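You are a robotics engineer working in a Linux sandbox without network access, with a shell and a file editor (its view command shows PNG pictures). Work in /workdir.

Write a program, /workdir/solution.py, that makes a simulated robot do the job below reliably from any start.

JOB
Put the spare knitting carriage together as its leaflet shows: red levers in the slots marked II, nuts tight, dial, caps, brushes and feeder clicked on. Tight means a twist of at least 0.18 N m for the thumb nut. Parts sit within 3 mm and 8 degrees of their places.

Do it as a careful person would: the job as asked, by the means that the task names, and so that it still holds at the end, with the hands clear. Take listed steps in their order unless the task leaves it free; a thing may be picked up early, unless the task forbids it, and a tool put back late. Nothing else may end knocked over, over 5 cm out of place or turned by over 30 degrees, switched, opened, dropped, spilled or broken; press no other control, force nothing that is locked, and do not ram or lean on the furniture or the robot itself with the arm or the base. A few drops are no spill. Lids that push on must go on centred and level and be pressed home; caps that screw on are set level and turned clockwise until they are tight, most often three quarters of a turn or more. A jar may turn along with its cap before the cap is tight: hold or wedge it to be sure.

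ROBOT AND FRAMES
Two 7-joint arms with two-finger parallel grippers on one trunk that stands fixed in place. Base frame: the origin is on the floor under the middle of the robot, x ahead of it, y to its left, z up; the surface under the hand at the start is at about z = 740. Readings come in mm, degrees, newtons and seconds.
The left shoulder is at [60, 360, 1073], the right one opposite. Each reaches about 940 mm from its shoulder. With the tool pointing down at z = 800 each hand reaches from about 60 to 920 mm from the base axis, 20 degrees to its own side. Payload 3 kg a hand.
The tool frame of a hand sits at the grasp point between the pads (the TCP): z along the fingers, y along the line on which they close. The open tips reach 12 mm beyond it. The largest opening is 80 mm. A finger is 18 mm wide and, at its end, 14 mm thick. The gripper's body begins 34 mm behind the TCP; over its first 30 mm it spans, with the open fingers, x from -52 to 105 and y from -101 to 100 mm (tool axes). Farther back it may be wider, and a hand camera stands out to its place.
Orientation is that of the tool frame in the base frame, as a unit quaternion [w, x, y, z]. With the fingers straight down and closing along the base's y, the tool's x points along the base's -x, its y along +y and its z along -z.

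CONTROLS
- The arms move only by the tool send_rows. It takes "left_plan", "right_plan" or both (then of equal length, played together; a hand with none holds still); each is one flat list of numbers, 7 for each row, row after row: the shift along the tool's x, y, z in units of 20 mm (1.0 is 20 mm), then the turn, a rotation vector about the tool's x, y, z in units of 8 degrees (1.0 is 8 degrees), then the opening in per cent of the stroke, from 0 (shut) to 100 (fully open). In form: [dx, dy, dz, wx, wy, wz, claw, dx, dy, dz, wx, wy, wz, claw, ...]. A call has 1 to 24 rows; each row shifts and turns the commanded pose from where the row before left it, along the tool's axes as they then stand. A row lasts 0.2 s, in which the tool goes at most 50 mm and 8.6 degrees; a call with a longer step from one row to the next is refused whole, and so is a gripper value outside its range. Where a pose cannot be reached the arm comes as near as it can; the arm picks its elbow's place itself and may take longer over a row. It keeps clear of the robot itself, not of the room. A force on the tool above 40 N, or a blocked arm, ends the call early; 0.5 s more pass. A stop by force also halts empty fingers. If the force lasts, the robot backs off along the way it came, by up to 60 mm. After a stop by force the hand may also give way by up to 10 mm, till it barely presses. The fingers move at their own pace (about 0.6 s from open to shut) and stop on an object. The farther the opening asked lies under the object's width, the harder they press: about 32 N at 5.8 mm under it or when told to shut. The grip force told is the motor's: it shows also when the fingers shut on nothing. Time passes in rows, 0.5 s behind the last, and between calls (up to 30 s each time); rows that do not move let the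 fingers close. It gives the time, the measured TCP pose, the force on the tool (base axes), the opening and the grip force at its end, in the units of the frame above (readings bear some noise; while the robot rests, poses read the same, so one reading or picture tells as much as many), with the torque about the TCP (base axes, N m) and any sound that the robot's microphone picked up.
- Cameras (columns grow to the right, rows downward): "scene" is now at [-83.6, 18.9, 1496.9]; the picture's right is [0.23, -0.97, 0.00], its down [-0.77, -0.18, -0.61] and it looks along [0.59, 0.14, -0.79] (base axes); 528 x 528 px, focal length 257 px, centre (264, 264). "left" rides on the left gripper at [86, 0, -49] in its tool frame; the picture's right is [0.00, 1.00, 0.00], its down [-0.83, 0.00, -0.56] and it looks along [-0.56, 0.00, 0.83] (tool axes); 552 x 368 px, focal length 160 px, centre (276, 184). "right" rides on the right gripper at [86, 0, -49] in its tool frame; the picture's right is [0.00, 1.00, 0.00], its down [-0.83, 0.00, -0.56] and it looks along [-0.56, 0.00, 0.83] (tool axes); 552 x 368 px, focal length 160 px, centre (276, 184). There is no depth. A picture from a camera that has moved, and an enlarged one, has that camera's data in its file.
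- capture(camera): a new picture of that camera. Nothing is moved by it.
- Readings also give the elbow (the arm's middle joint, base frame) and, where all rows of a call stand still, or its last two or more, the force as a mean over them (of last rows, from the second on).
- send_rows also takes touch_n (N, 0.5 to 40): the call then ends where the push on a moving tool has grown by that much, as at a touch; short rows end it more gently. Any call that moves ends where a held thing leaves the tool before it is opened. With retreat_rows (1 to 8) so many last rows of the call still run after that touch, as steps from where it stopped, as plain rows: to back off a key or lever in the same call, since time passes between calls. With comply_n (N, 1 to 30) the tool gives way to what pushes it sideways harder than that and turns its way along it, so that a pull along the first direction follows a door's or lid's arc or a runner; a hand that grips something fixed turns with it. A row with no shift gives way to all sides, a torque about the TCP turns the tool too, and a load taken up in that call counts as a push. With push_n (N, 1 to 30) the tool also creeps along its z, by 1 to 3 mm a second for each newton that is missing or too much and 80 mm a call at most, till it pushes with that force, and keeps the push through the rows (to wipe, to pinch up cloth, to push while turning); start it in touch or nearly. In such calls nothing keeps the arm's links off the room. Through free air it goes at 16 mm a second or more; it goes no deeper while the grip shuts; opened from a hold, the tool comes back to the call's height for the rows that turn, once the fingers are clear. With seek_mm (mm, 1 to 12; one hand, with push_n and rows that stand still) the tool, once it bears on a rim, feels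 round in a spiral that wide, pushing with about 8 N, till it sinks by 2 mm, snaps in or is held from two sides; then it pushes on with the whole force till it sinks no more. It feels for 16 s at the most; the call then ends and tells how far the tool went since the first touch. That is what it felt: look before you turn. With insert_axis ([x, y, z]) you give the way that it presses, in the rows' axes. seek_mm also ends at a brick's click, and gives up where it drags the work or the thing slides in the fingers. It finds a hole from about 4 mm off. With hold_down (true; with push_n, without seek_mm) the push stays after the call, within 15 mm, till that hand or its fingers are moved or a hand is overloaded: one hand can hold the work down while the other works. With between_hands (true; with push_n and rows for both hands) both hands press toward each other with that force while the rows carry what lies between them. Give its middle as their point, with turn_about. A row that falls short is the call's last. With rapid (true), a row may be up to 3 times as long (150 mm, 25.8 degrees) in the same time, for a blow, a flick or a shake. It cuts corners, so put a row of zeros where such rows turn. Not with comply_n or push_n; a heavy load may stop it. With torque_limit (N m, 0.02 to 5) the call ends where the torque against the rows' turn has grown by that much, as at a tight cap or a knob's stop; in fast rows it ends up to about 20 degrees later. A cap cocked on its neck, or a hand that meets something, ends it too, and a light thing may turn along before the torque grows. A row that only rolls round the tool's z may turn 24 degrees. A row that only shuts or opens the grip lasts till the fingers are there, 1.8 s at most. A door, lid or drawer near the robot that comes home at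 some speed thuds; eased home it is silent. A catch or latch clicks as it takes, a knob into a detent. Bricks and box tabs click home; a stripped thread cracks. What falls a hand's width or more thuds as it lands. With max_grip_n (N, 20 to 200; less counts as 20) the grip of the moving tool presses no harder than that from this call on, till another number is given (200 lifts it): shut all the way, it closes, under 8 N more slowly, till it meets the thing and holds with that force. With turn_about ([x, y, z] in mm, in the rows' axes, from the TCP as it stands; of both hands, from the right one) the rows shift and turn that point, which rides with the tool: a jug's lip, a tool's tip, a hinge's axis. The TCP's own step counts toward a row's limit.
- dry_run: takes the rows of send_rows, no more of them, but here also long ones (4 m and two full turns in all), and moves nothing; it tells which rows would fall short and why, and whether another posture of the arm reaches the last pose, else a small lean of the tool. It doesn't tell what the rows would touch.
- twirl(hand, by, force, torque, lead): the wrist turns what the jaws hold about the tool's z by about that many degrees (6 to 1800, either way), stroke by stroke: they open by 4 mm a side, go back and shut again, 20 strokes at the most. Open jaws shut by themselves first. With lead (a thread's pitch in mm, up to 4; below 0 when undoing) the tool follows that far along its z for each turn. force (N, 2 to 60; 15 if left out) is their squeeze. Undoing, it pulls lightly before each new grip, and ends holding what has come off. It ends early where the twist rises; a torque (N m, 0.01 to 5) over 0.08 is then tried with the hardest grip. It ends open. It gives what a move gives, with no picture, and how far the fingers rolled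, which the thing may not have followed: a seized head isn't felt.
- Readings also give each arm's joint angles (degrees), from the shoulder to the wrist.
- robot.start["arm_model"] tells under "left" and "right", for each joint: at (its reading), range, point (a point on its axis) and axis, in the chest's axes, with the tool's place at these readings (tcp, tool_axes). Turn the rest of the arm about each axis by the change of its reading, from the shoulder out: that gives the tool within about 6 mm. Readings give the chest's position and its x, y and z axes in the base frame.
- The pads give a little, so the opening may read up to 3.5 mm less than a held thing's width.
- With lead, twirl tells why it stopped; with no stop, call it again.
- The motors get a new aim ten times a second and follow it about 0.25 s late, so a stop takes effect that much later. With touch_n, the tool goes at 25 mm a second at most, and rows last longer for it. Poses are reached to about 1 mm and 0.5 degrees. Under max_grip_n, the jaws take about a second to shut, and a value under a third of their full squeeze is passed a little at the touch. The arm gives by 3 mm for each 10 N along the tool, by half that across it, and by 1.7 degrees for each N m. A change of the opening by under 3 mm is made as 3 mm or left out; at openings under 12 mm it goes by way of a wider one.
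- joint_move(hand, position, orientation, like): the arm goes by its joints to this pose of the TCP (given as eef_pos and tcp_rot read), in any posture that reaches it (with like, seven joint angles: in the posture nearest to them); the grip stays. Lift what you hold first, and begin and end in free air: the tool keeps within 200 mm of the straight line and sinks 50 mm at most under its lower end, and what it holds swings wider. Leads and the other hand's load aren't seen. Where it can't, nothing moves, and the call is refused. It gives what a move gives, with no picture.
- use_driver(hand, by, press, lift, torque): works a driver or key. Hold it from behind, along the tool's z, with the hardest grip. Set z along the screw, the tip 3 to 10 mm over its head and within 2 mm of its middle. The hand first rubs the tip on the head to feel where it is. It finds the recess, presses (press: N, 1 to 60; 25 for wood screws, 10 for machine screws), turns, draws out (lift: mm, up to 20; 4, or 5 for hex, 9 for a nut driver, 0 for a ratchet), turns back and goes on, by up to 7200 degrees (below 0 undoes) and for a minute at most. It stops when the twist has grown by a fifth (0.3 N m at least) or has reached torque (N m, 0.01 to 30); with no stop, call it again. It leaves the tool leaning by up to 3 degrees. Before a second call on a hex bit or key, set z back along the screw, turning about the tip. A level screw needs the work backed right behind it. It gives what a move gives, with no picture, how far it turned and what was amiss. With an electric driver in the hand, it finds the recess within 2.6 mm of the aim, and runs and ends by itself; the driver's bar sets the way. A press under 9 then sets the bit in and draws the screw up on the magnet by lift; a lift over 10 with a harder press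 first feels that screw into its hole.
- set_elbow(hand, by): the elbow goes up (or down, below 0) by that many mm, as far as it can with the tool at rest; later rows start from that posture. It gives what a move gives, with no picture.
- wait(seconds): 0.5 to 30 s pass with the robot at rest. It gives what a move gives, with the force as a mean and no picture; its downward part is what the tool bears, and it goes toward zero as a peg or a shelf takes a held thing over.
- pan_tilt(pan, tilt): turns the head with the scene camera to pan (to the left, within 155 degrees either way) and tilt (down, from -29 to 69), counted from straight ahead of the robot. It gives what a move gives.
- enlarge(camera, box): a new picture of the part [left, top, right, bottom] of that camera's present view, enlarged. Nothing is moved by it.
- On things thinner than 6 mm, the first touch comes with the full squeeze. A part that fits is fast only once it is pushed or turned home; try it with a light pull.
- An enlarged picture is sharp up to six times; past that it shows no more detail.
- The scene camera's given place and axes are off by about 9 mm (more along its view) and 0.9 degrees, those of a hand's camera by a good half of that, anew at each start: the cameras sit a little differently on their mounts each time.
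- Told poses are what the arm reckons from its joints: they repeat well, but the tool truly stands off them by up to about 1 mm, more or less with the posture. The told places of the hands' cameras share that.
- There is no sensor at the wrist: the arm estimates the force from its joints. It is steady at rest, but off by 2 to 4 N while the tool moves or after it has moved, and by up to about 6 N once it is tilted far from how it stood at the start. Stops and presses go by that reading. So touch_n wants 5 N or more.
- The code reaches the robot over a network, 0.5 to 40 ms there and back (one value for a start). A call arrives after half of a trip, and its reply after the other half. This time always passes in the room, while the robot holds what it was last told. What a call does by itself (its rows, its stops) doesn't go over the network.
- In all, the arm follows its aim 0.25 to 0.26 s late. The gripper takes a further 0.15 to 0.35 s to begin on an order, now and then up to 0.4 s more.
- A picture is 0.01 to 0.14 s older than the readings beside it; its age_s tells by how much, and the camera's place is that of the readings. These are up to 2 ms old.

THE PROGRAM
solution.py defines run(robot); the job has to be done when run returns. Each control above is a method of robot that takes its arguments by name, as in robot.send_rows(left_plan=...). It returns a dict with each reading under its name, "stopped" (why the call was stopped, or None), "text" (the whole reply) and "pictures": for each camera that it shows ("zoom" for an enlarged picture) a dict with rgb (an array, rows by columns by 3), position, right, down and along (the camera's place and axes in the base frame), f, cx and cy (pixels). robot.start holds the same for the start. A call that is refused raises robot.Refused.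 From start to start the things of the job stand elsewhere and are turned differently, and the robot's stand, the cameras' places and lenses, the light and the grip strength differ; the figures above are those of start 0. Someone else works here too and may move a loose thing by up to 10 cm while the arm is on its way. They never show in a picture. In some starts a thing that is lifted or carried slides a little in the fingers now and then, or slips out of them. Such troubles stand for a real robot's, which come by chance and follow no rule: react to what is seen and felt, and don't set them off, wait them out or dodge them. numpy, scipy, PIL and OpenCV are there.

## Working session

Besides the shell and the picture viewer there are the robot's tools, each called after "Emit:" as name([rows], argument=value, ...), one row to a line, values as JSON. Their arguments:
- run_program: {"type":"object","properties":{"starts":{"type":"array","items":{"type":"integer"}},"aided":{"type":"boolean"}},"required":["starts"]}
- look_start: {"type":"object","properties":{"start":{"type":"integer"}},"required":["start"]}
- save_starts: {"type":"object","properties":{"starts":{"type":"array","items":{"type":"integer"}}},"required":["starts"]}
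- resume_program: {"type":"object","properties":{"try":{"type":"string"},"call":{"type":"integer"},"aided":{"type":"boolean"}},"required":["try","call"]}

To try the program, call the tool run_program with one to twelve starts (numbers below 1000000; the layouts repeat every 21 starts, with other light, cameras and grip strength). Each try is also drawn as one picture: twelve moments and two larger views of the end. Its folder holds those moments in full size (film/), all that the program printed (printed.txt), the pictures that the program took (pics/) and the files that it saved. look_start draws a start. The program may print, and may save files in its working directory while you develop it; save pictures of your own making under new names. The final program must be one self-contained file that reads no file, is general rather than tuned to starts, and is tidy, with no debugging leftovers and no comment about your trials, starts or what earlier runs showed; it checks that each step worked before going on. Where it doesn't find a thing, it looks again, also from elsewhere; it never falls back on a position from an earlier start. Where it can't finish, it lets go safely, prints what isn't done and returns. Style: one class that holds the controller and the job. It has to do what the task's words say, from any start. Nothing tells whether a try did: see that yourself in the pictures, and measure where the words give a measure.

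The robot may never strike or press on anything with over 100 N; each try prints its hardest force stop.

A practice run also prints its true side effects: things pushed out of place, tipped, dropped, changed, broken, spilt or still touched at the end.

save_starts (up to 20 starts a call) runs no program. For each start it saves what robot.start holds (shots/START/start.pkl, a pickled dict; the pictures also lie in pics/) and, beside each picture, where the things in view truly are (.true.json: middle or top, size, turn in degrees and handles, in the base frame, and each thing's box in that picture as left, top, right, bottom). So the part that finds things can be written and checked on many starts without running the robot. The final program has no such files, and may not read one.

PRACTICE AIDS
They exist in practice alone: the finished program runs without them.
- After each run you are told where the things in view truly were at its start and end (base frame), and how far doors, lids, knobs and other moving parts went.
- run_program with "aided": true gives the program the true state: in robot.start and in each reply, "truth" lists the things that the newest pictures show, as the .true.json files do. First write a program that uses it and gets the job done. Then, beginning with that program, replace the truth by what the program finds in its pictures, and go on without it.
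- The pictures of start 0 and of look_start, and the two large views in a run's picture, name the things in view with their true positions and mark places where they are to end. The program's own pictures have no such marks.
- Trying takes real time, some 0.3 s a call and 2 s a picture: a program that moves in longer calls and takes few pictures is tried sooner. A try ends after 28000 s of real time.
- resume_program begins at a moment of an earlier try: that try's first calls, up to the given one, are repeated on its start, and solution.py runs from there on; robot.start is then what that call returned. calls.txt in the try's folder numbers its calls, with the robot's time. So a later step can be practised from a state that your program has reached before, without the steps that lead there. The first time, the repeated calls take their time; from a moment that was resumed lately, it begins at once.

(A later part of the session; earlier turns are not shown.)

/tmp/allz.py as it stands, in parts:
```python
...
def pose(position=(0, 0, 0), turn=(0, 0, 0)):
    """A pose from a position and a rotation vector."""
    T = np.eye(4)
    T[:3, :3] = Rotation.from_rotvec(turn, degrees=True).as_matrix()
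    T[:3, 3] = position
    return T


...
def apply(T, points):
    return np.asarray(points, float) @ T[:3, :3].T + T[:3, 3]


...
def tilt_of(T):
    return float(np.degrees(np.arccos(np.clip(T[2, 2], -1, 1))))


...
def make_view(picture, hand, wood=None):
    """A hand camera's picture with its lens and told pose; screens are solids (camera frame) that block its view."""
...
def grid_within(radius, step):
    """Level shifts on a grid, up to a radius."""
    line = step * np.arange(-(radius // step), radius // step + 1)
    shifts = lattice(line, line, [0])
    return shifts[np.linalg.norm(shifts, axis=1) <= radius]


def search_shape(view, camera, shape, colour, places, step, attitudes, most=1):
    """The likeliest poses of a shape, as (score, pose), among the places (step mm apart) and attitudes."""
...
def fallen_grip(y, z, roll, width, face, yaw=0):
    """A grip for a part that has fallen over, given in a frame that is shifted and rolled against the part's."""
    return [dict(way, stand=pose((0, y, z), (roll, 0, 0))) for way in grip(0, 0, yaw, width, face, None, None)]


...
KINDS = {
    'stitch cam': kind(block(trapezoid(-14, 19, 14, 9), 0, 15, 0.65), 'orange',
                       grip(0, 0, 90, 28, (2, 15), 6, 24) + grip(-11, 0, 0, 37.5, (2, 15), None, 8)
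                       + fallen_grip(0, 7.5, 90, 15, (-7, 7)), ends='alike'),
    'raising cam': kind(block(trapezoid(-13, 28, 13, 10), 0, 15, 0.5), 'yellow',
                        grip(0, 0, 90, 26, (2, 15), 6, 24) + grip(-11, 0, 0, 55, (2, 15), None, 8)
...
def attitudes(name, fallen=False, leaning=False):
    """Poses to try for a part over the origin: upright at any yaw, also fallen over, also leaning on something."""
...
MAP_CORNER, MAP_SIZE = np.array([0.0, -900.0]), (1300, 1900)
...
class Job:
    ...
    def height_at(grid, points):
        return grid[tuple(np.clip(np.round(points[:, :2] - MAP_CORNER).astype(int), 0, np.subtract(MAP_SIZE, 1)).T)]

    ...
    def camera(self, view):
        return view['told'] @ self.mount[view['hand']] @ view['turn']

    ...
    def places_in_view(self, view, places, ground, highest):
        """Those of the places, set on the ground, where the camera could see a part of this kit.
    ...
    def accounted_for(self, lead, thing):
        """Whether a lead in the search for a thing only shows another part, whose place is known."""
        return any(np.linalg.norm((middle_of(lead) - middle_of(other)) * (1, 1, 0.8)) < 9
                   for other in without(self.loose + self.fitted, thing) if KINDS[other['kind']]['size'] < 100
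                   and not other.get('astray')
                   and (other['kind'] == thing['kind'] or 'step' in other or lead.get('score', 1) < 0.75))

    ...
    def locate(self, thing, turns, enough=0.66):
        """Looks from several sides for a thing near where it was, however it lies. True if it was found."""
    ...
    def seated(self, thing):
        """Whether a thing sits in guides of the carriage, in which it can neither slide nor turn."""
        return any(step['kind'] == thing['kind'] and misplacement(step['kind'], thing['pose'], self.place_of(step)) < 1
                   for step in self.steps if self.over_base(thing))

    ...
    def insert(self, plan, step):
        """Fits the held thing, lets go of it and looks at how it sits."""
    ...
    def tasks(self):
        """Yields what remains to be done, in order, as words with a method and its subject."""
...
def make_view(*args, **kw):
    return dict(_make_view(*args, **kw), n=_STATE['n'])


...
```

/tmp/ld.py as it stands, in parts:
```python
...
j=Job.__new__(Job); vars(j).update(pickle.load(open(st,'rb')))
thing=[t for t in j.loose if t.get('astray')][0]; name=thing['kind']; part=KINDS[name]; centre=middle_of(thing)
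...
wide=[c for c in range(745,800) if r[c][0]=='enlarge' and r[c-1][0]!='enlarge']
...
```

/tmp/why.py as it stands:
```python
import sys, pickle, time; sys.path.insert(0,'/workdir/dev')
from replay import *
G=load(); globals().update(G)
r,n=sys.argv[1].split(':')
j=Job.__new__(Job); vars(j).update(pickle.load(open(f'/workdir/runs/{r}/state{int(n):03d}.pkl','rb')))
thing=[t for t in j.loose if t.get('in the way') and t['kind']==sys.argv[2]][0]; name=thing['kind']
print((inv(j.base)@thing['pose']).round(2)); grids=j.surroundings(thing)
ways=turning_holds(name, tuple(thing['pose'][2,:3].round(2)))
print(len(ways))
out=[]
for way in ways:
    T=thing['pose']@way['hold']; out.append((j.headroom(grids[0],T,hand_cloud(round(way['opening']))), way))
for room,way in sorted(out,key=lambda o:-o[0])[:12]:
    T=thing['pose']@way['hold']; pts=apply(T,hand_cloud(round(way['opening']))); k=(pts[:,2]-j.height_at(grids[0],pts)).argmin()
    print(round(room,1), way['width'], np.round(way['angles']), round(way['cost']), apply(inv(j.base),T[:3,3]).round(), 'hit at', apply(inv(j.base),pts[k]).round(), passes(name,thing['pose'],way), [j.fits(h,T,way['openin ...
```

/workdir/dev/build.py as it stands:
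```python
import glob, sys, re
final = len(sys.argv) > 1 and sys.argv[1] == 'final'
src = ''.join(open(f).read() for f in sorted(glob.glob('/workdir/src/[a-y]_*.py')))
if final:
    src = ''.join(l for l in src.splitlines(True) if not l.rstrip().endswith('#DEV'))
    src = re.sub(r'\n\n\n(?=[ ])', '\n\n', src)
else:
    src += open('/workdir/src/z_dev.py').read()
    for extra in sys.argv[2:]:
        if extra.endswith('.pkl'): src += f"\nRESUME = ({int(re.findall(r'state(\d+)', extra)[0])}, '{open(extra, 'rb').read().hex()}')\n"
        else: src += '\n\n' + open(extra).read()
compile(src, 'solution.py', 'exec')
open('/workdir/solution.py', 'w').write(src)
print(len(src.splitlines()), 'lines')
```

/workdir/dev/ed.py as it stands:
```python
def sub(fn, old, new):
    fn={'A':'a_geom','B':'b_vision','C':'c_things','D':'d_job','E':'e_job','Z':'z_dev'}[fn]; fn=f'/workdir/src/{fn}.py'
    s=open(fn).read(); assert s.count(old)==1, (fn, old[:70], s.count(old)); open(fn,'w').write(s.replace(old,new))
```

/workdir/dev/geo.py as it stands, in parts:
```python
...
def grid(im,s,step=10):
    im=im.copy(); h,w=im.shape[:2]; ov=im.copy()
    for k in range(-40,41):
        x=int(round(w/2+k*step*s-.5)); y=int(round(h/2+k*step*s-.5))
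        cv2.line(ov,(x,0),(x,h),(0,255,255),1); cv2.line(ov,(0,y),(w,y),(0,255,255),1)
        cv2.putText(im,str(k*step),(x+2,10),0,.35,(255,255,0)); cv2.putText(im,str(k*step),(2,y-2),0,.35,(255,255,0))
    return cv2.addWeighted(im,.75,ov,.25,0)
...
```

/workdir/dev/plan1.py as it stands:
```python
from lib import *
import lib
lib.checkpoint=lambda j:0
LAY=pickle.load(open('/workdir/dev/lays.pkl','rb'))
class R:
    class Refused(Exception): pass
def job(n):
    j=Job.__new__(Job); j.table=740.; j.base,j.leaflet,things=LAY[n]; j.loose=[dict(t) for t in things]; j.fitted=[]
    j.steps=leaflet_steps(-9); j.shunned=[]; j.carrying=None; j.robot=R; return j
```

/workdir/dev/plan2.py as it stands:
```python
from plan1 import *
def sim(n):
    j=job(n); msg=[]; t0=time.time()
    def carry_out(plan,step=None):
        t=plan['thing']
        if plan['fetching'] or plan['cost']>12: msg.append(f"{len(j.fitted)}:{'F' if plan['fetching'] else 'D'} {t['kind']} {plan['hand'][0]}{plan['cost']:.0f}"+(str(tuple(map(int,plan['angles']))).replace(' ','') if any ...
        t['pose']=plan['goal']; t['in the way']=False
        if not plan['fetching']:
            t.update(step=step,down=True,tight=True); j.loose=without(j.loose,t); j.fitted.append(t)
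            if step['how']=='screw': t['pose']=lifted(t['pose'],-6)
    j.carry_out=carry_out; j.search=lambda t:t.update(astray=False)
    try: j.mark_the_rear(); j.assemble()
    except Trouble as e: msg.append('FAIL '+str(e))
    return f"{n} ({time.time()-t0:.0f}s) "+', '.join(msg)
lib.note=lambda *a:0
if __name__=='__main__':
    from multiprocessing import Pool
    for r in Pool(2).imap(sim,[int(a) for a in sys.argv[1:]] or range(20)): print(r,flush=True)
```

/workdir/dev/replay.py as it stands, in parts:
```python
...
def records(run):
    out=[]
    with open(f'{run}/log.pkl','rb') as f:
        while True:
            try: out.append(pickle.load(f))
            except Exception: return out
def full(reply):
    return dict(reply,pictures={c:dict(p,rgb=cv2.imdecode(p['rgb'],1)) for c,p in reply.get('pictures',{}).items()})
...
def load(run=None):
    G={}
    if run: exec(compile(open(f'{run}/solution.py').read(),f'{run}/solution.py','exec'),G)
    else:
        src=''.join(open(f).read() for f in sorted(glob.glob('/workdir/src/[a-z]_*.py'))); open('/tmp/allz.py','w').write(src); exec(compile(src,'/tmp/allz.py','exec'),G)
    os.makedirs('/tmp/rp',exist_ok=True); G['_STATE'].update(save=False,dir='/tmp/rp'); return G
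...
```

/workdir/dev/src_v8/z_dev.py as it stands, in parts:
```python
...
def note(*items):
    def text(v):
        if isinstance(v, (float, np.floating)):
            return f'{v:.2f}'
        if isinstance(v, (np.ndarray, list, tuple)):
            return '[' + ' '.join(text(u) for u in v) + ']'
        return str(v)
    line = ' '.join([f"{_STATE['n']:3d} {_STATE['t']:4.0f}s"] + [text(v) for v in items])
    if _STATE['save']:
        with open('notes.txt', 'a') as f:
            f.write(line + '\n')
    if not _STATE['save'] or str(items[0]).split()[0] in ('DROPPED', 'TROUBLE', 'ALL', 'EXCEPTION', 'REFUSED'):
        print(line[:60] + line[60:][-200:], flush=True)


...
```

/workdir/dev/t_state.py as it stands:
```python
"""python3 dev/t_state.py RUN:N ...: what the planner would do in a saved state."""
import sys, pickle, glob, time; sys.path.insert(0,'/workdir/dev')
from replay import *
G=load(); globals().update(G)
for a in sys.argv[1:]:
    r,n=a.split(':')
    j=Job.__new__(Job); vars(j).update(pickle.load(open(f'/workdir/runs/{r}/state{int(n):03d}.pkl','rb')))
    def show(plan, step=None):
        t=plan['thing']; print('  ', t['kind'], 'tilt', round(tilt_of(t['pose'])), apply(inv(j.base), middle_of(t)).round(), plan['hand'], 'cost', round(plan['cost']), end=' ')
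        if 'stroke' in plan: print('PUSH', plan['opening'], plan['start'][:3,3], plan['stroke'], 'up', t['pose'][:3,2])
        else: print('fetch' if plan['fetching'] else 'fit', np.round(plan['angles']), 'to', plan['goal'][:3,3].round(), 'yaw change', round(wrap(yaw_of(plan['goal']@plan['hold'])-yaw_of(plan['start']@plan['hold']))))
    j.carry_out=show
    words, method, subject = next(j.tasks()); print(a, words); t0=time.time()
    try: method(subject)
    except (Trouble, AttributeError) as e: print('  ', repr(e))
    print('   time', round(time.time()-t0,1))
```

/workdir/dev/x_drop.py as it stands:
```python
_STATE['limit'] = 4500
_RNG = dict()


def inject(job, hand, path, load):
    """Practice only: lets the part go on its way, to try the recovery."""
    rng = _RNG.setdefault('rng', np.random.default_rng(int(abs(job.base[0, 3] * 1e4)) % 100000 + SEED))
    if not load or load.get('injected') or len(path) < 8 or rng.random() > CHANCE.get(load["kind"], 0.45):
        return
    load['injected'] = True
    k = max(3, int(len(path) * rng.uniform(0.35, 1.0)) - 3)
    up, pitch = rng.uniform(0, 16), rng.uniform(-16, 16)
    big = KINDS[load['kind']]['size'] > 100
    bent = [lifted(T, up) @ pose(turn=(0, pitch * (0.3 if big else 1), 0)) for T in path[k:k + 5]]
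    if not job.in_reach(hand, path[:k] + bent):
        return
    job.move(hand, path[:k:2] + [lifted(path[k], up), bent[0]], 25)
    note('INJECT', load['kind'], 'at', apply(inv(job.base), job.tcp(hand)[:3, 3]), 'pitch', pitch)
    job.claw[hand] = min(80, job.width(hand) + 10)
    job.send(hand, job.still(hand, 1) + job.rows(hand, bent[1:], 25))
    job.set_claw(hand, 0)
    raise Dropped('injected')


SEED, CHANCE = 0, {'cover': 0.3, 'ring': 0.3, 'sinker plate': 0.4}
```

View /tmp/m.jpg

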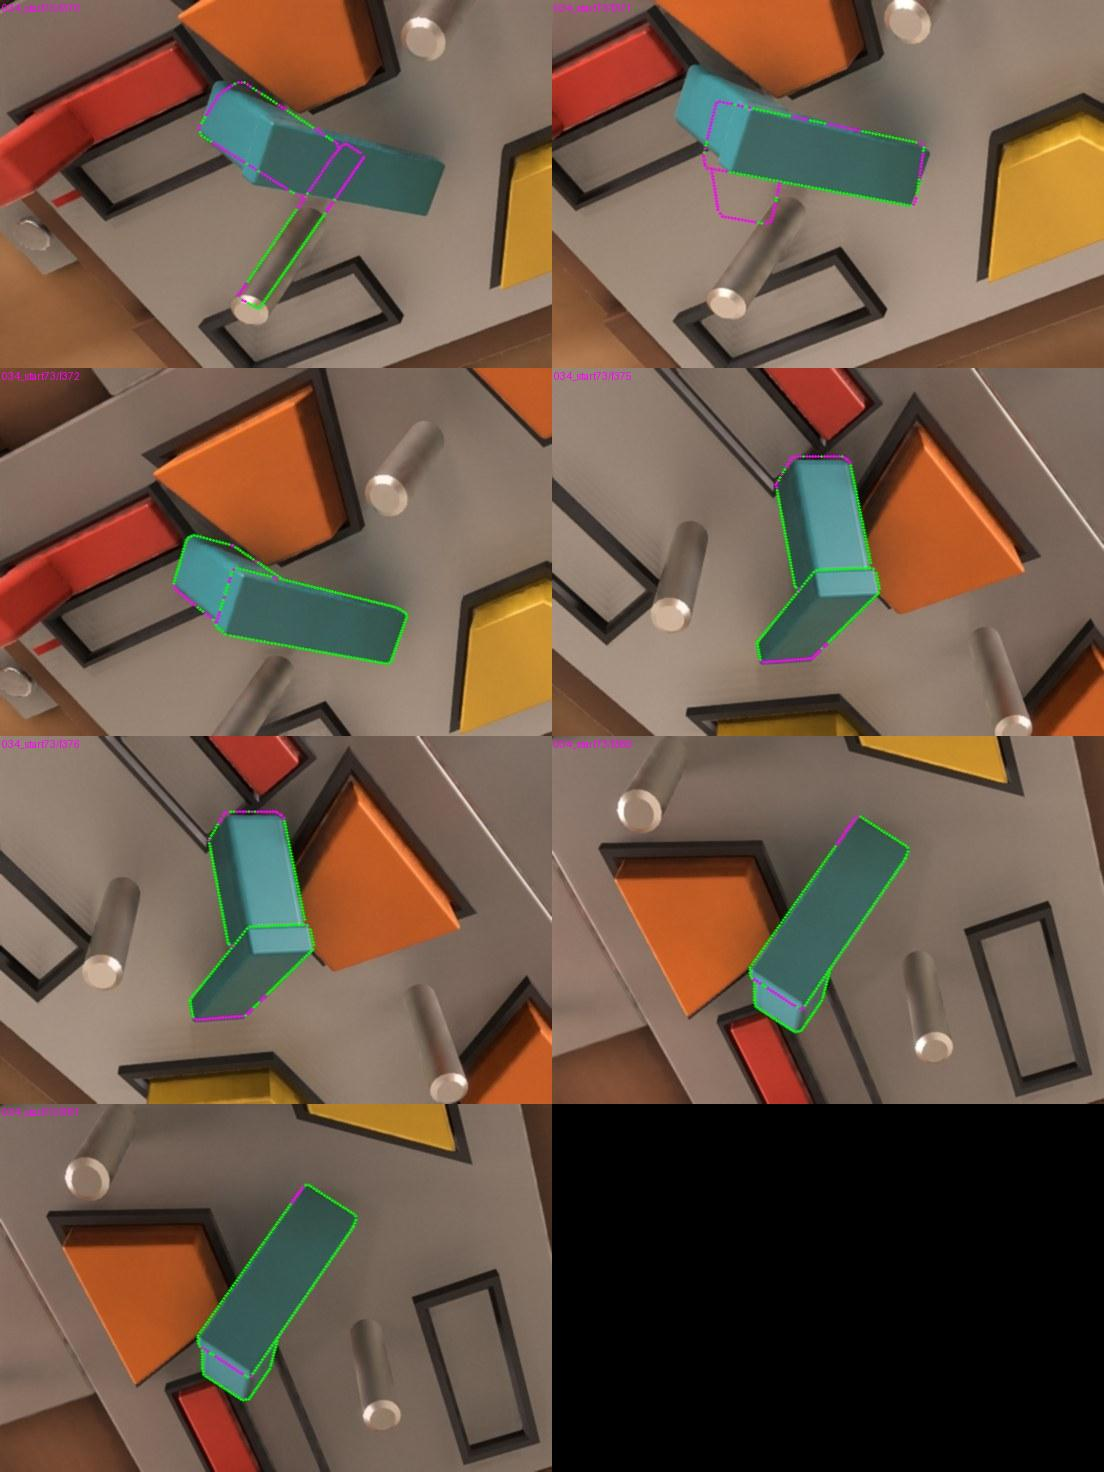

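```bash
cd /workdir/dev && python3 - <<'EOF'
from ed import sub
sub('C', '''fallen_grip(15, 0, 0, width, (0, 14), 90) + fallen_grip(-10, 2.8, 90, width, (-12, 12), 90)''',
 '''fallen_grip(15, 2, 90, width, (-7, 7), 90) + fallen_grip(-13, 2.8, 90, width, (-9, 9), 90)''')
sub('C', 'zip(range(3), bites)', 'zip(range(4), bites)')
EOF
cd /workdir; python3 /tmp/why.py 034_start73:381 'slip lever'; timeout 550 python3 -u dev/t_state.py 034_start73:381 034_start73:408 034_start73:496 034_start73:852
```

```text
[[  0.63  -0.71  -0.32  23.02]
 [ -0.7   -0.34  -0.63 -37.88]
 [  0.34   0.62  -0.71  19.48]
 [  0.     0.     0.     1.  ]]
180
3.9 14 [ 28.  28. 131. 140.   8.   8.] 114 [  4. -44.  42.] hit at [ -7. -28.  19.] True [np.float64(9.953568698258216), np.float64(11.076303989537791)]
3.9 14 [-28.  48. -55.  92.   8.   8.] 110 [  4. -44.  42.] hit at [ -7. -28.  19.] True [np.float64(9.338179349606776), np.float64(13.640742678720851)]
3.9 14 [-28.  56. -47.  92.   8.   8.] 115 [  4. -44.  42.] hit at [ -7. -28.  19.] True [np.float64(9.338179349606776), np.float64(13.640742678720851)]
3.9 14 [ -28.  -28. -131.  140.    8.    8.] 119 [  4. -44.  42.] hit at [ -7. -28.  19.] True [np.float64(9.338179349606776), np.float64(13.640742678720851)]
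3.3 14 [ 48. -28. 153.   1.   9.   8.] 84 [  4. -45.  41.] hit at [ -7. -28.  18.] True [np.float64(8.440919537977269), inf]
3.1 14 [  44.   44. -131.  140.   10.    8.] 119 [  4. -45.  41.] hit at [ -8. -29.  18.] True [np.float64(8.503665660545993), inf]
3.0 14 [  0.   0. 131. 140.  21.   8.] 108 [  3. -47.  38.] hit at [ -4. -26.  18.] True [np.float64(10.290262800007026), np.float64(8.701982910285253)]
3.0 14 [   0.    0. -131.  140.   21.    8.] 108 [  3. -47.  38.] hit at [ -4. -26.  18.] True [np.float64(9.232341750923787), np.float64(11.384791491540618)]
2.9 14 [ 28.  28. 131. 140.   8.  14.] 111 [  4. -44.  42.] hit at [ -9. -26.  18.] True [np.float64(9.953568698258216), np.float64(11.076303989537791)]
2.9 14 [-28.  48. -55.  92.   8.  14.] 107 [  4. -44.  42.] hit at [ -9. -26.  18.] True [np.float64(9.338179349606776), np.float64(13.640742678720851)]
2.9 14 [-28.  56. -47.  92.   8.  14.] 112 [  4. -44.  42.] hit at [ -9. -26.  18.] True [np.float64(9.338179349606776), np.float64(13.640742678720851)]
2.9 14 [ -28.  -28. -131.  140.    8.   14.] 116 [  4. -44.  42.] hit at [ -9. -26.  18.] True [np.float64(9.338179349606776), np.float64(13.640742678720851)]
034_start73:381 clear away the slip lever
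   slip lever tilt 135 [ 18. -48.   8.] right cost 100 fetch [ -28.   48. -153.    1.   18.    8.] to [456.  54. 759.] yaw change 0
   time 4.0
034_start73:408 clear away the slip lever
   slip lever tilt 133 [ 16. -48.  10.] left cost 204 PUSH 0 [666.64  41.23 803.65] [-22.27 -45.65   0.  ] up [-0.14 -0.72 -0.68]
   time 2.1
034_start73:496 clear away the stitch cam
   slip lever tilt 128 [ 22. -47.  10.] right cost 170 PUSH 0 [663.86  49.72 801.8 ] [-14.16 -46.69   0.  ] up [-0.03 -0.79 -0.61]
   time 3.2
034_start73:852 clear away the stitch cam
   slip lever tilt 134 [  3. -56.   9.] right cost 76 fetch [ -28.   48. -149.    0.   32.   14.] to [ 482. -149.  758.] yaw change 0
   time 3.0
```

```bash
cd /workdir/dev && python3 - <<'EOF'
from ed import sub
sub('C', '''    grips, most_roll, spins, free_spin = part['grips'], 0.42, range(0, 360, part['spin']), 360
''', '''    grips, spins, free_spin = part['grips'], range(0, 360, part['spin']), 360
''')
sub('C', '''        most_roll, spins = 0.1, np.degrees(np.arctan2(up[1], up[0])) + np.array([0, 180])
''', '''        spins = np.degrees(np.arctan2(up[1], up[0])) + np.array([0, 180])
''')
sub('C', 'if abs(roll) > most_roll or', 'if abs(roll) > 0.58 or')
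EOF
cd /workdir; timeout 550 python3 -u dev/t_state.py 034_start73:381 034_start73:408 034_start73:496; cat /tmp/ts.py | head -40
```

```text
034_start73:381 clear away the slip lever
   slip lever tilt 135 [ 18. -48.   8.] right cost 100 fetch [ -28.   48. -153.    1.   18.    8.] to [456.  54. 759.] yaw change 0
   time 3.9
034_start73:408 clear away the slip lever
   slip lever tilt 133 [ 16. -48.  10.] left cost 122 fetch [-28.  48. -55.  92.  11.   8.] to [440.  38. 777.] yaw change 0
   time 2.5
034_start73:496 clear away the stitch cam
   slip lever tilt 128 [ 22. -47.  10.] right cost 170 PUSH 0 [663.86  49.72 801.8 ] [-14.16 -46.69   0.  ] up [-0.03 -0.79 -0.61]
   time 3.2
import sys, pickle, glob, time; sys.path.insert(0,'/workdir/dev')
from replay import *
G=load(); globals().update(G)
def go(r,n,fix=None,times=3):
    j=Job.__new__(Job); vars(j).update(pickle.load(open(f'/workdir/runs/{r}/state{int(n):03d}.pkl','rb')))
    if fix: fix(j)
    def show(plan, step=None):
        t=plan['thing']; print('  ', t['kind'], 'tilt', round(tilt_of(t['pose'])), apply(inv(j.base), middle_of(t)).round(), plan['hand'], 'cost', round(plan['cost']), end=' ')
        if 'push' in plan: print('PUSH', unit((plan['push'][1]-plan['push'][0])[:3,3]), 'up', t['pose'][:3,2]); j.make_room(t)
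        else:
            print('fetch' if plan['fetching'] else 'fit', 'w', plan['width'], np.round(plan['angles']), 'to', plan['goal'][:3,3].round())
            if not plan['fetching']: raise SystemExit
            t['pose']=plan['goal']@inv(grounded(t['kind'],plan['release']))@grounded(t['kind'],plan['rest'])@plan['drift']; t['in the way']=False
    j.carry_out=show
    j.search=lambda t: t.update(astray=False)
    j.check_fitted=lambda t: t.update(doubtful=False)
    print(r,n)
    for k in range(times):
        words, method, subject = next(j.tasks()); print(' ', words); t0=time.time()
        try: method(subject)
        except (Trouble) as e: print('  ', repr(e))
        except SystemExit: break
        if time.time()-t0>3: print('   time', round(time.time()-t0,1))
def nut18(j):
    t=[t for t in j.loose if t['kind']=='nut' and j.over_base(t)][0]; t['pose']=pose((589.7,75.7,772),(180,0,0))
go('029_start18',606,nut18,8)
go('029_start26',349,None,6)
go('029_start26',483,None,6)
go('029_start39',483,None,8)
go('029_start5',899,None,5)
```

```bash
cd /workdir/dev && python3 - <<'EOF'
from ed import sub
sub('D', '''        return grid[tuple(np.clip(np.round(points[:, :2] - MAP_CORNER).astype(int), 0, np.subtract(MAP_SIZE, 1)).T)]
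''', '''        cells = np.clip(np.round(points[..., :2] - MAP_CORNER).astype(int), 0, np.subtract(MAP_SIZE, 1))
        return grid[cells[..., 0], cells[..., 1]]
''')
sub('D', '''    def leads(self, hand, thing):
''', '''    def propped_poses(self, view, name, places, ground):
        """The likeliest poses of a long part that lies with one end on something high, as (score, pose)."""
        part, leans, found = KINDS[name], np.arange(-30, 31, 6), []
        for level in attitudes(name, True):
            poses = [pose(turn=lean * np.cross(level[:3, 1], (0, 0, 1))) @ level for lean in leans]
            clouds = (places[:, None] * (1, 1, 0) + apply(T, part['cloud'][::12]) for T in poses)
            heights = np.array([(self.height_at(ground, cloud) - cloud[..., 2]).max(1) for cloud in clouds])
            lowest = (heights + [apply(T, part['centre'])[2:] for T in poses]).argmin(0)
            for k in np.unique(lowest[leans[lowest] != 0]):
                spots = np.column_stack([places[:, :2], heights[k]])[lowest == k]
                found += search_shape(view, self.camera(view), part['shape'], part['colour'], spots, 4, [poses[k]])
        return sorted(found, key=lambda f: -f[0])

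    def leads(self, hand, thing):
''')
EOF
cd /workdir; cat > /tmp/ld3.py <<'EOF'
exec(open('/tmp/ld.py').read().split("for c in wide")[0])
print(len(part['cloud']))
for c in wide[:4]:
    h=r[c][1]['camera']; view=make_view(full(r[c][2])['pictures']['zoom'],h,j.wood[h])
    ground=j.ground(thing); t0=time.time()
    places=j.places_in_view(view, grid_within(135,4)+centre, ground, 65)
    found=j.propped_poses(view,name,places,ground)
    print(c,round(time.time()-t0,1),[(round(float(s),2),round(tilt_of(T)),apply(T,part['middle']).round().tolist()) for s,T in found[:4]])
EOF
timeout 400 python3 -u /tmp/ld3.py
```

```text
handle [751.89 230.09 873.06] [0, 95] 90 810
[749, 758, 768, 777, 786, 795]
688
749 34.5 [(0.48, 18, [771.0, 266.0, 785.0]), (0.44, 18, [772.0, 266.0, 785.0]), (0.44, 24, [768.0, 269.0, 788.0]), (0.39, 12, [763.0, 260.0, 796.0])]
758 36.6 [(0.44, 24, [764.0, 269.0, 788.0]), (0.43, 18, [765.0, 222.0, 800.0]), (0.36, 12, [700.0, 208.0, 819.0]), (0.35, 18, [751.0, 242.0, 799.0])]
768 32.8 [(0.51, 24, [764.0, 269.0, 788.0]), (0.51, 18, [760.0, 262.0, 799.0]), (0.42, 12, [764.0, 252.0, 796.0]), (0.41, 30, [760.0, 271.0, 794.0])]
777 29.8 [(0.43, 18, [773.0, 254.0, 799.0]), (0.43, 12, [775.0, 260.0, 794.0]), (0.43, 30, [760.0, 271.0, 794.0]), (0.42, 95, [752.0, 223.0, 795.0])]
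```

```bash
cd /workdir/dev && python3 - <<'EOF'
from ed import sub
sub('D', '''        found = [dict(kind=name, pose=T, views=[], ground=ground) for _, T in search_shape(
            view, self.camera(view), part['shape'], part['colour'], places, 4, attitudes(name, True), 10)]
        return [lead for lead in found if not self.accounted_for(lead, thing)][:6 if part['colour'] == 'pale' else 4]
''', '''        found = search_shape(view, self.camera(view), part['shape'], part['colour'], places, 4,
                             attitudes(name, True), 10)
        if part['size'] > 100 and all(score < 0.6 for score, _ in found):
            found = self.propped_poses(view, name, places, ground)[:2] + found
        leads = [dict(kind=name, pose=T, views=[], ground=ground) for _, T in found]
        return [lead for lead in leads if not self.accounted_for(lead, thing)][:6 if part['colour'] == 'pale' else 4]
''')
EOF
cd /workdir; cat > /tmp/ld4.py <<'EOF'
exec(open('/tmp/ld.py').read().split("for c in wide")[0])
V={c:make_view(full(r[c][2])['pictures']['zoom'],r[c][1]['camera'],j.wood[r[c][1]['camera']]) for c in wide}
for order in ([749,758,768],[758,777,786],[777,795,749]):
    seq=iter(order); cur=[None]
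    def look_over(p,t): cur[0]=next(seq); return 'left'
    j.look_over=look_over; j.photograph=lambda *a,**k: V[cur[0]]
    t=dict(thing); j.loose=[t if o is thing else o for o in j.loose]; thing=t; keep=t['pose']; t0=time.time()
    print(order, j.locate(t,(0,1,2)), time.time()-t0); t['pose']=keep
EOF
timeout 550 python3 -u /tmp/ld4.py | cut -c1-250
```

```text
handle [751.89 230.09 873.06] [0, 95] 90 810
[749, 758, 768, 777, 786, 795]
  0    0s leads handle [[0.79 23.94 762.08 265.51 797.00] [0.75 23.56 762.76 265.30 795.99] [0.38 97.52 744.82 210.57 797.17] [0.18 4.52 701.74 265.51 763.89] [0.18 8.40 795.15 254.95 750.39] [0.17 2.94 837.57 206.29 773.69]]
  0    0s leads handle [[0.74 23.84 762.27 265.49 796.82] [0.74 23.84 762.28 265.49 796.78]]
  0    0s leads handle [[0.73 23.85 762.67 265.64 796.24] [0.73 23.85 762.67 265.64 796.25]]
  0    0s   start 0.73 share 0.84 tilt 23.85 [762.67 265.64 796.25]
  0    0s   start 0.36 share 0.51 tilt 21.05 [761.60 263.31 793.28]
  0    0s   start 0.73 share 0.84 tilt 23.85 [762.67 265.64 796.24]
  0    0s   start 0.09 share 0.29 tilt 8.18 [784.06 265.05 792.08]
  0    0s   start 0.09 share 0.31 tilt 18.13 [778.26 259.45 800.69]
  0    0s   start 0.73 share 0.84 tilt 23.85 [762.67 265.63 796.25]
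  0    0s   start 0.73 share 0.84 tilt 23.85 [762.67 265.64 796.25]
  0    0s   start 0.36 share 0.51 tilt 21.03 [761.59 263.30 793.28]
  0    0s   start 0.73 share 0.84 tilt 23.85 [762.68 265.63 796.24]
  0    0s   start 0.09 share 0.29 tilt 8.18 [784.07 265.06 792.05]
  0    0s   start 0.09 share 0.31 tilt 18.10 [778.26 259.48 800.62]
  0    0s   start 0.73 share 0.84 tilt 23.85 [762.67 265.63 796.25]
  0    0s LOCATED handle 0.73 tilt 23.85 yaw -1.14 [762.67 265.63 796.00]
[749, 758, 768] True 48.483503341674805
  0    0s leads handle [[0.71 23.73 762.33 265.63 796.73] [0.49 5.05 753.55 207.04 820.47] [0.25 6.21 757.18 215.34 806.79] [0.22 17.56 830.99 240.19 779.32] [0.15 80.55 846.98 195.52 766.77] [0.15 10.24 835.31 126.16 766.69]]
  0    0s leads handle [[0.69 23.75 762.48 265.80 796.53]]
  0    0s leads handle [[0.70 23.76 762.57 265.82 796.76]]
  0    0s   start 0.69 share 0.77 tilt 23.75 [762.57 265.82 796.76]
  0    0s   start 0.69 share 0.78 tilt 23.73 [762.58 265.80 796.79]
  0    0s   start 0.37 share 0.34 tilt 13.42 [756.89 259.66 804.85]
  0    0s   start 0.32 share 0.35 tilt 105.10 [767.47 268.79 793.57]
  0    0s   start 0.26 share 0.26 tilt 85.83 [767.42 256.79 808.51]
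  0    0s   start 0.70 share 0.77 tilt 23.76 [762.57 265.82 796.77]
  0    0s LOCATED handle 0.70 tilt 23.76 yaw -1.14 [762.57 265.82 795.92]
[758, 777, 786] True 33.1956729888916
  0    0s leads handle [[0.59 29.69 765.87 270.99 801.95] [0.31 7.44 769.00 214.72 785.13] [0.26 6.55 773.01 254.26 785.36] [0.25 3.80 723.23 260.30 766.96] [0.24 16.97 833.73 197.31 765.12] [0.21 97.11 803.67 167.02 741.82]]
  0    0s leads handle [[0.58 24.10 763.43 265.95 796.86]]
  0    0s leads handle [[0.73 23.91 762.50 265.76 796.62]]
  0    0s   start 0.26 share 0.44 tilt 14.33 [771.29 259.78 785.69]
  0    0s   start 0.25 share 0.44 tilt 14.42 [770.91 261.21 785.85]
  0    0s   start 0.21 share 0.42 tilt 11.63 [773.36 257.42 783.44]
  0    0s   start 0.09 share 0.32 tilt 13.37 [770.22 257.54 792.38]
  0    0s   start 0.30 share 0.32 tilt 97.56 [758.74 266.28 797.01]
  0    0s   start 0.73 share 0.85 tilt 23.91 [762.49 265.76 796.62]
  0    0s LOCATED handle 0.73 tilt 23.91 yaw 178.93 [762.49 265.76 796.08]
[777, 795, 749] True 33.7781081199646
```

```bash
cd /workdir; cat > /tmp/ld5.py <<'EOF'
exec(open('/tmp/ld.py').read().split("for c in wide")[0])
thing.update({'pose':pickle.load(open('/tmp/h74.pkl','rb')),'astray':False,'located':True,'in the way':True})
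def show(plan, step=None):
    t=plan['thing']; print('  ', t['kind'], 'tilt', round(tilt_of(t['pose'])), plan['hand'], 'cost', round(plan['cost']), 'PUSH' if 'stroke' in plan else ('fetch' if plan['fetching'] else 'fit', plan['angles'], plan['goal'][:3,3]))
j.carry_out=show
words, method, subject = next(j.tasks()); print(words); method(subject)
EOF
timeout 200 python3 -u /tmp/ld5.py | cut -c1-250; (timeout 560 python3 dev/plan2.py > /tmp/plan2.out 2>&1; tail -25 /tmp/plan2.out | cut -c1-200)
```

```text
handle [751.89 230.09 873.06] [0, 95] 90 810
[749, 758, 768, 777, 786, 795]
clear away the handle
   handle tilt 24 left cost 17 ('fetch', (0, 0, 0), array([695.  , 420.  , 739.68]))
0 (9s) 19:F brush r47(-28,-14,0)
1 (10s) 6:F slip lever r52(-28,0,-32), 8:F tripper r23, 11:D handle l16(-8,0,0), 16:F nut r16, 19:D brush r14(-8,0,0)
2 (10s) 3:F hold lever l29(28,0,8), 4:F hold lever r34(37,0,8), 8:D tripper r23(-16,0,0), 11:F handle l35(-28,21,0), 13:F cap l28(0,0,0,9,0)
3 (6s) 8:D tripper r22(16,0,0), 10:F dial r29(-28,0,0), 11:F handle l30(-15,-21,0)
4 (9s) 0:F nut l35(0,0,0,11,0), 3:F hold lever r21(-15,0,0), 4:F hold lever l28(0,0,0,14,0), 5:F slip lever r16, 10:F dial r37(-28,-7,0), 11:F handle l26(0,21,0)
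5 (7s) 0:F nut l17, 1:F stitch cam l31(0,7,0), 2:D raising cam l14, 16:F nut r21(-15,0,0)
6 (6s) 8:D tripper l23(16,0,0), 11:F handle l25(0,21,0), 17:F feeder r57(37,0,0,7,0)
7 (6s) 1:F stitch cam r38(-28,-7,0), 2:D raising cam l14, 6:D slip lever r23(-16,0,0), 8:D tripper r19(8,0,0), 11:F handle l23(0,14,0)
8 (6s) 2:D raising cam l12, 3:F hold lever r16, 11:F handle l23(0,14,0)
9 (6s) 1:D stitch cam l16(-8,0,0), 6:F slip lever r38(28,0,24), 11:F handle l33(28,14,0)
10 (7s) 4:D hold lever r24(-16,0,0), 5:D slip lever r17(-8,0,0), 6:F slip lever r67(-28,-14,-32), 19:D brush r23(-16,0,0)
11 (5s) 2:F raising cam l44(-15,0,0,6,-5), 2:D raising cam l13, 8:F tripper r17, 8:D tripper l20(16,0,0), 16:F nut r25(-28,0,0), 18:D brush r19(-16,0,0), 19:D brush r23(-16,0,0)
12 (6s) 0:F brush l25, 2:D raising cam l13, 9:F ring r40(-28,0,0)
13 (6s) 1:D stitch cam l15(8,0,0), 2:D raising cam l22, 4:F hold lever r25(-28,0,0), 9:F ring r20, 10:F dial r24(-28,0,0), 11:F handle l28(0,21,0), 12:D cap l20(-16,0,0), 13:D cap l21(-8,0,0), 16:F nu
14 (7s) 2:D raising cam l12, 8:F tripper r16, 11:F handle l37(-15,-28,0), 12:F cap r16, 19:D brush r16(-16,0,0)
15 (12s) 3:F hold lever r17, 8:D tripper r17(-8,0,0), 10:F dial r34(44,0,0), 12:F cap r20, 13:D cap r25(16,0,0), 17:F feeder r81(50,0,0,6,0), 19:D brush r17(-8,0,0)
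16 (8s) 4:F hold lever r43(44,0,-8), 8:F tripper l27(0,0,-8), 11:F handle l36(-15,-35,0), 13:D cap r17(-16,0,0), 16:F nut r24(-28,0,0), 18:D brush r22(-16,0,0)
17 (8s) 6:D slip lever r15(-8,0,0), 11:D handle l21(-16,0,0), 12:F cap r25(-28,0,0), 13:F cap r25(-28,0,0), 17:F feeder r26(0,0,0,11,0)
18 (7s) 0:F nut l17, 0:F stitch cam r27(0,-7,0), 1:F stitch cam r34(-28,0,8), 2:D raising cam l12, 8:D tripper r22(-16,0,0), 11:D handle l20(-16,0,0)
19 (5s) 2:F raising cam r17, 3:F hold lever r16, 8:F tripper r16, 11:F handle l39(-28,0,-8), 16:F nut r28(-28,0,0), 17:D feeder r21(-16,0,0)
```

```bash
cd /workdir; for d in runs/0{2[3-7],30,32}_start*; do grep -H -E "DROPPED" $d/notes.txt 2>/dev/null | grep -v injected | sed 's/notes.txt//' | cut -c1-140; done | head -40; ls runs | sed 's/_start.*//' | uniq -c | tr '\n' ' '
```

```text
runs/023_start1/:378  604s DROPPED the nut slipped out of the fingers [613.10 109.40 815.10]
runs/023_start2/: 71  139s DROPPED the stitch cam slipped out of the fingers [535.50 42.10 791.90]
runs/023_start2/:117  213s DROPPED the stitch cam slipped out of the fingers [623.00 -44.70 789.90]
runs/023_start2/:264  466s DROPPED the slip lever slipped out of the fingers [632.10 -67.20 796.50]
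runs/024_start16/: 57  116s DROPPED the stitch cam slipped out of the fingers [619.40 272.50 826.10]
runs/024_start6/:276  425s DROPPED the handle slipped out of the fingers [674.80 255.10 875.00]
runs/026_start0/:221  372s DROPPED the cover slipped out of the fingers [612.50 442.80 823.30]
runs/026_start0/:387  626s DROPPED the sinker plate slipped out of the fingers [380.40 450.90 805.70]
runs/026_start10/:416  690s DROPPED the nut slipped out of the fingers [573.90 -87.90 808.60]
runs/026_start16/:309  500s DROPPED the handle slipped out of the fingers [687.10 457.10 833.50]
runs/026_start19/: 84  161s DROPPED the stitch cam slipped out of the fingers [683.60 113.40 793.50]
runs/026_start19/:196  361s DROPPED the hold lever slipped out of the fingers [661.40 226.50 832.40]
runs/027_start11/: 85  207s DROPPED the stitch cam slipped out of the fingers [688.20 113.00 798.20]
runs/027_start13/:151  327s DROPPED the hold lever slipped out of the fingers [629.70 197.20 822.20]
runs/027_start13/:716 1453s DROPPED the brush slipped out of the fingers [570.70 71.90 781.80]
runs/027_start7/: 59  162s DROPPED the stitch cam slipped out of the fingers [632.00 187.70 810.00]
runs/027_start7/:1129 4145s DROPPED the stitch cam slipped out of the fingers [630.50 -79.90 780.00]
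runs/027_start7/:2105 7837s DROPPED the stitch cam slipped out of the fingers [670.40 -81.10 780.60]
runs/027_start7/:2897 10683s DROPPED the stitch cam slipped out of the fingers [625.50 -80.40 778.30]
runs/027_start7/:3286 12084s DROPPED the stitch cam slipped out of the fingers [646.00 -80.50 781.70]
runs/030_start53/:470  820s DROPPED the nut slipped out of the fingers [653.40 6.70 810.50]
runs/030_start55/:354  596s DROPPED the cap slipped out of the fingers [678.90 96.60 805.90]
runs/032_start63/:279  484s DROPPED the dial slipped out of the fingers [713.40 -21.30 818.40]
runs/032_start64/:211  371s DROPPED the cover slipped out of the fingers [667.20 528.90 823.90]
runs/032_start67/:249  442s DROPPED the slip lever slipped out of the fingers [702.60 47.90 806.20]
runs/032_start69/:151  276s DROPPED the hold lever slipped out of the fingers [608.60 -99.80 796.20]
runs/032_start71/:253  426s DROPPED the ring slipped out of the fingers [547.10 -50.00 792.00]
      1 002       1 003       1 004       1 005       1 006       1 007       3 008       9 009       8 010       1 011       1 012       1 013       1 014       1 015       1 016       1 017       1 018       1 019       1 020       5 021       1 022       6 023       4 024       1 025       8 026      10 027       8 028       8 029       8 030       1 031       8 032       1 033       8 034 
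```

```bash
cd /workdir; grep -E "raising cam" runs/034_start80/notes.txt | grep -E "MOVE|INJECT|LOCATED|PUSH" | cut -c1-200; grep -n -i "raising" runs/034_start80/*.txt | grep -v notes | cut -c1-300 | head; ls runs/034_start80 | head -20
```

```text
 84  153s MOVE 2 raising cam fit left cost 10.22 [0 0 0] from [471.46 320.22 740.22] to [693.31 250.17 762.21] tilts 0.01 0.01
230  490s MOVE 4 raising cam fetch left cost 26.70 [0.00 0.00 0.00 8.00 0.00] from [693.50 250.29 762.21] to [445.00 145.00 740.22] tilts 0.00 0.00
240  522s INJECT raising cam at [-110.90 -70.19 62.07] pitch -8.08
258  558s LOCATED raising cam 1.04 tilt 0.11 yaw -11.11 [454.77 177.62 747.72]
322  729s MOVE 4 raising cam fit left cost 13.01 [0 0 0] from [454.77 177.62 740.22] to [693.17 249.95 762.21] tilts 0.00 0.01
338  762s LOCATED raising cam 1.04 tilt 1.14 yaw -9.66 [370.90 211.02 747.72]
338  762s MOVE 4 raising cam fit left cost 12.97 [0 0 0] from [370.90 211.02 740.22] to [693.17 249.95 762.21] tilts 0.00 0.01
runs/034_start80/printed.txt:2:242  526s DROPPED the raising cam slipped out of the fingers [492.00 164.90 797.90]
calls.txt
f003.jpg
f007.jpg
f015.jpg
f018.jpg
f021.jpg
f024.jpg
f027.jpg
f032.jpg
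f035.jpg
f038.jpg
f041.jpg
f044.jpg
f050.jpg
f055.jpg
f058.jpg
f059.jpg
f065.jpg
f068.jpg
f073.jpg
```

```bash
cd /workdir; ls runs/034_start80/ | grep -E "^f(08[4-9]|09[0-9]|25[0-9]|33[89]|34[0-9]|35[0-9])" | tr '\n' ' '; sed -n '/MOVE 2 raising/,+8p' runs/034_start80/notes.txt | cut -c1-120; sed -n '/^338.*MOVE 4 raising/,+8p' runs/034_start80/notes.txt | cut -c1-120
```

```text
f084.jpg f088.jpg f093.jpg f096.jpg f097.jpg f250.jpg f251.jpg f254.jpg f258.jpg f338.jpg f341.jpg f346.jpg f350.jpg f351.jpg f357.jpg  84  153s MOVE 2 raising cam fit left cost 10.22 [0 0 0] from [471.46 320.22 740.22] to [693.31 250.17 762.21] tilts 0.0
 88  162s sight score 0.96 share 1.00 moved [-0.81 -0.01 -0.11] tilt 0.00
 92  170s closed 25.20 of 26 at [0.15 0.69 -0.01] F [1.50 1.80 -0.60] 38.50
 93  170s held [1.00 1.00] vs plan [-0.54 -0.25 -0.12] [0.41 0.71 0.12]
 96  174s slide 0.52 [-0.08 -0.00 0.18] [-0.66 -0.69 0.01] scores 1.84 [1.98 1.98 1.97 1.99 0.97 1.04 0.90] width 25.20
 97  174s carriage [-0.21 -0.23 0.14] 0.01 share 0.84
 99  179s down [0.15 0.62 0.11] F [0.40 1.70 1.20] w 25.20  
103  183s seated [0.48 0.48] -0.03 share 0.86 score 0.95
103  183s MOVE 3 hold lever fit left cost 0.99 [0 0 0] from [470.80 169.56 740.22] to [630.01 337.88 762.21] tilts 0.01 
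338  762s MOVE 4 raising cam fit left cost 12.97 [0 0 0] from [370.90 211.02 740.22] to [693.17 249.95 762.21] tilts 0.0
341  770s sight score 0.98 share 1.00 moved [-0.19 -0.49 -0.09] tilt 0.01
345  777s closed 25.20 of 26 at [0.10 -0.43 -0.23] F [0.40 0.10 2.20] 38.60
346  777s held [1.00 1.00] vs plan [0.71 -0.17 -0.23] [0.06 0.81 -0.17]
350  785s slide 0.49 [-0.11 0.01 0.09] [-0.29 -0.55 -0.12] scores 1.96 [1.99 1.99 1.99 1.99 1.00 0.96 0.84] width 25.20
351  785s carriage [-0.05 0.38 0.44] 0.02 share 0.87
353  789s down [-0.15 -0.25 0.50] F [-0.40 0.30 2.40] w 25.20  
357  794s seated [-0.04 0.28] 0.15 share 0.94 score 0.96
357  794s MOVE 5 slip lever fit left cost 1.83 [0 0 0] from [568.40 68.27 740.22] to [699.04 338.34 762.21] tilts 0.00 0
```

```bash
cd /workdir; cat > /tmp/raw.py <<'EOF'
import sys; sys.path.insert(0,'/workdir/dev')
from replay import *
r=records('/workdir/runs/'+sys.argv[1]); ims=[]
for c in map(int,sys.argv[2:]):
    im=np.ascontiguousarray(full(r[c][2])['pictures']['zoom']['rgb'][...,::-1]); im=cv2.resize(im,None,fx=1.3,fy=1.3,interpolation=cv2.INTER_CUBIC)
    cv2.putText(im,str(c),(5,20),0,0.7,(255,0,255),2); ims.append(im)
while len(ims)%2: ims.append(0*ims[0])
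cv2.imwrite('/tmp/m.jpg',np.vstack([np.hstack(ims[k:k+2]) for k in range(0,len(ims),2)]))
EOF
python3 /tmp/raw.py 034_start80 88 341 93 346 103 357
```

```text
(no output)
```

View /tmp/m.jpg

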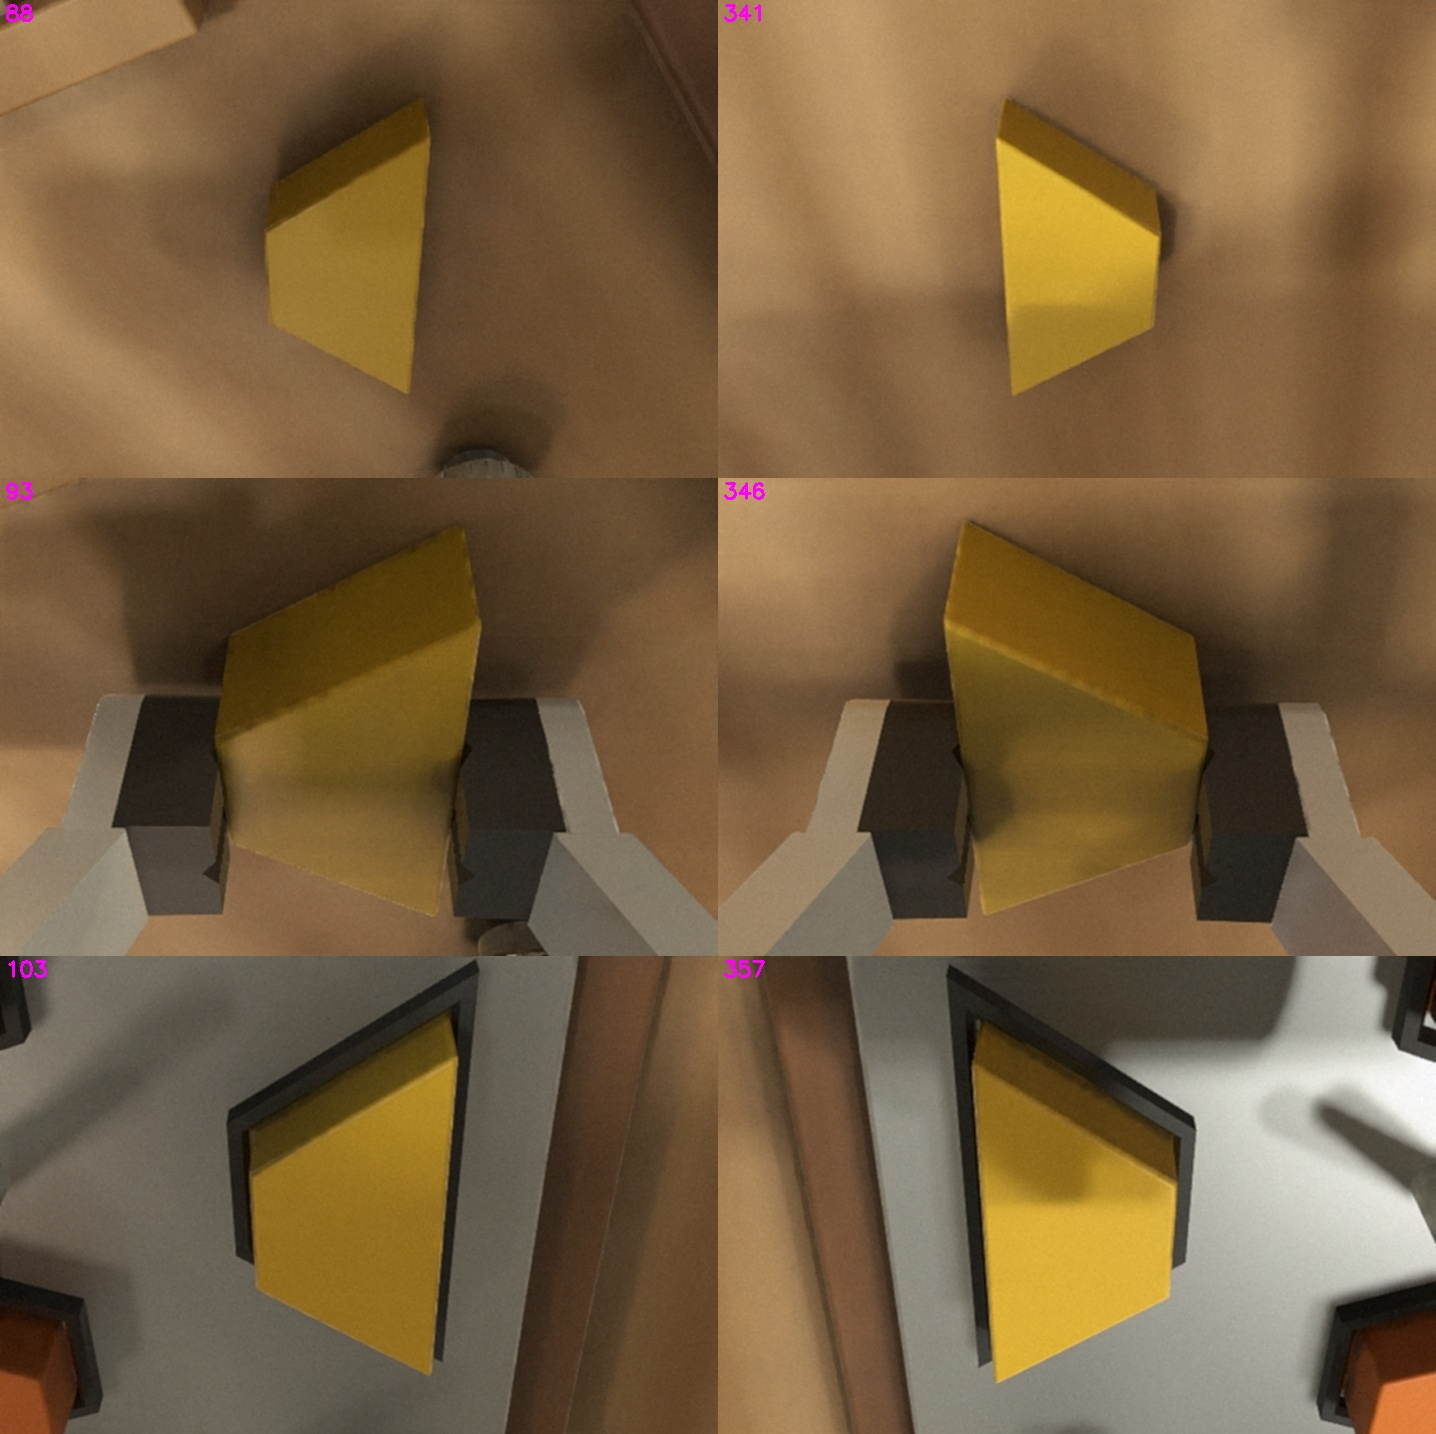

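```bash
cd /workdir
sed -i 's/^SEED, CHANCE = 0,/SEED, CHANCE = 7,/' dev/x_drop.py; python3 dev/build.py dev dev/x_drop.py; awk 'length>120 && !/#DEV/' src/[a-e]_*.py | head; python3 -c "import ast;ast.parse(open('solution.py').read())"; free -m | head -2
```

```text
2387 lines
               total        used        free      shared  buff/cache   available
Mem:            3984         420        3247          13         598        3563
```

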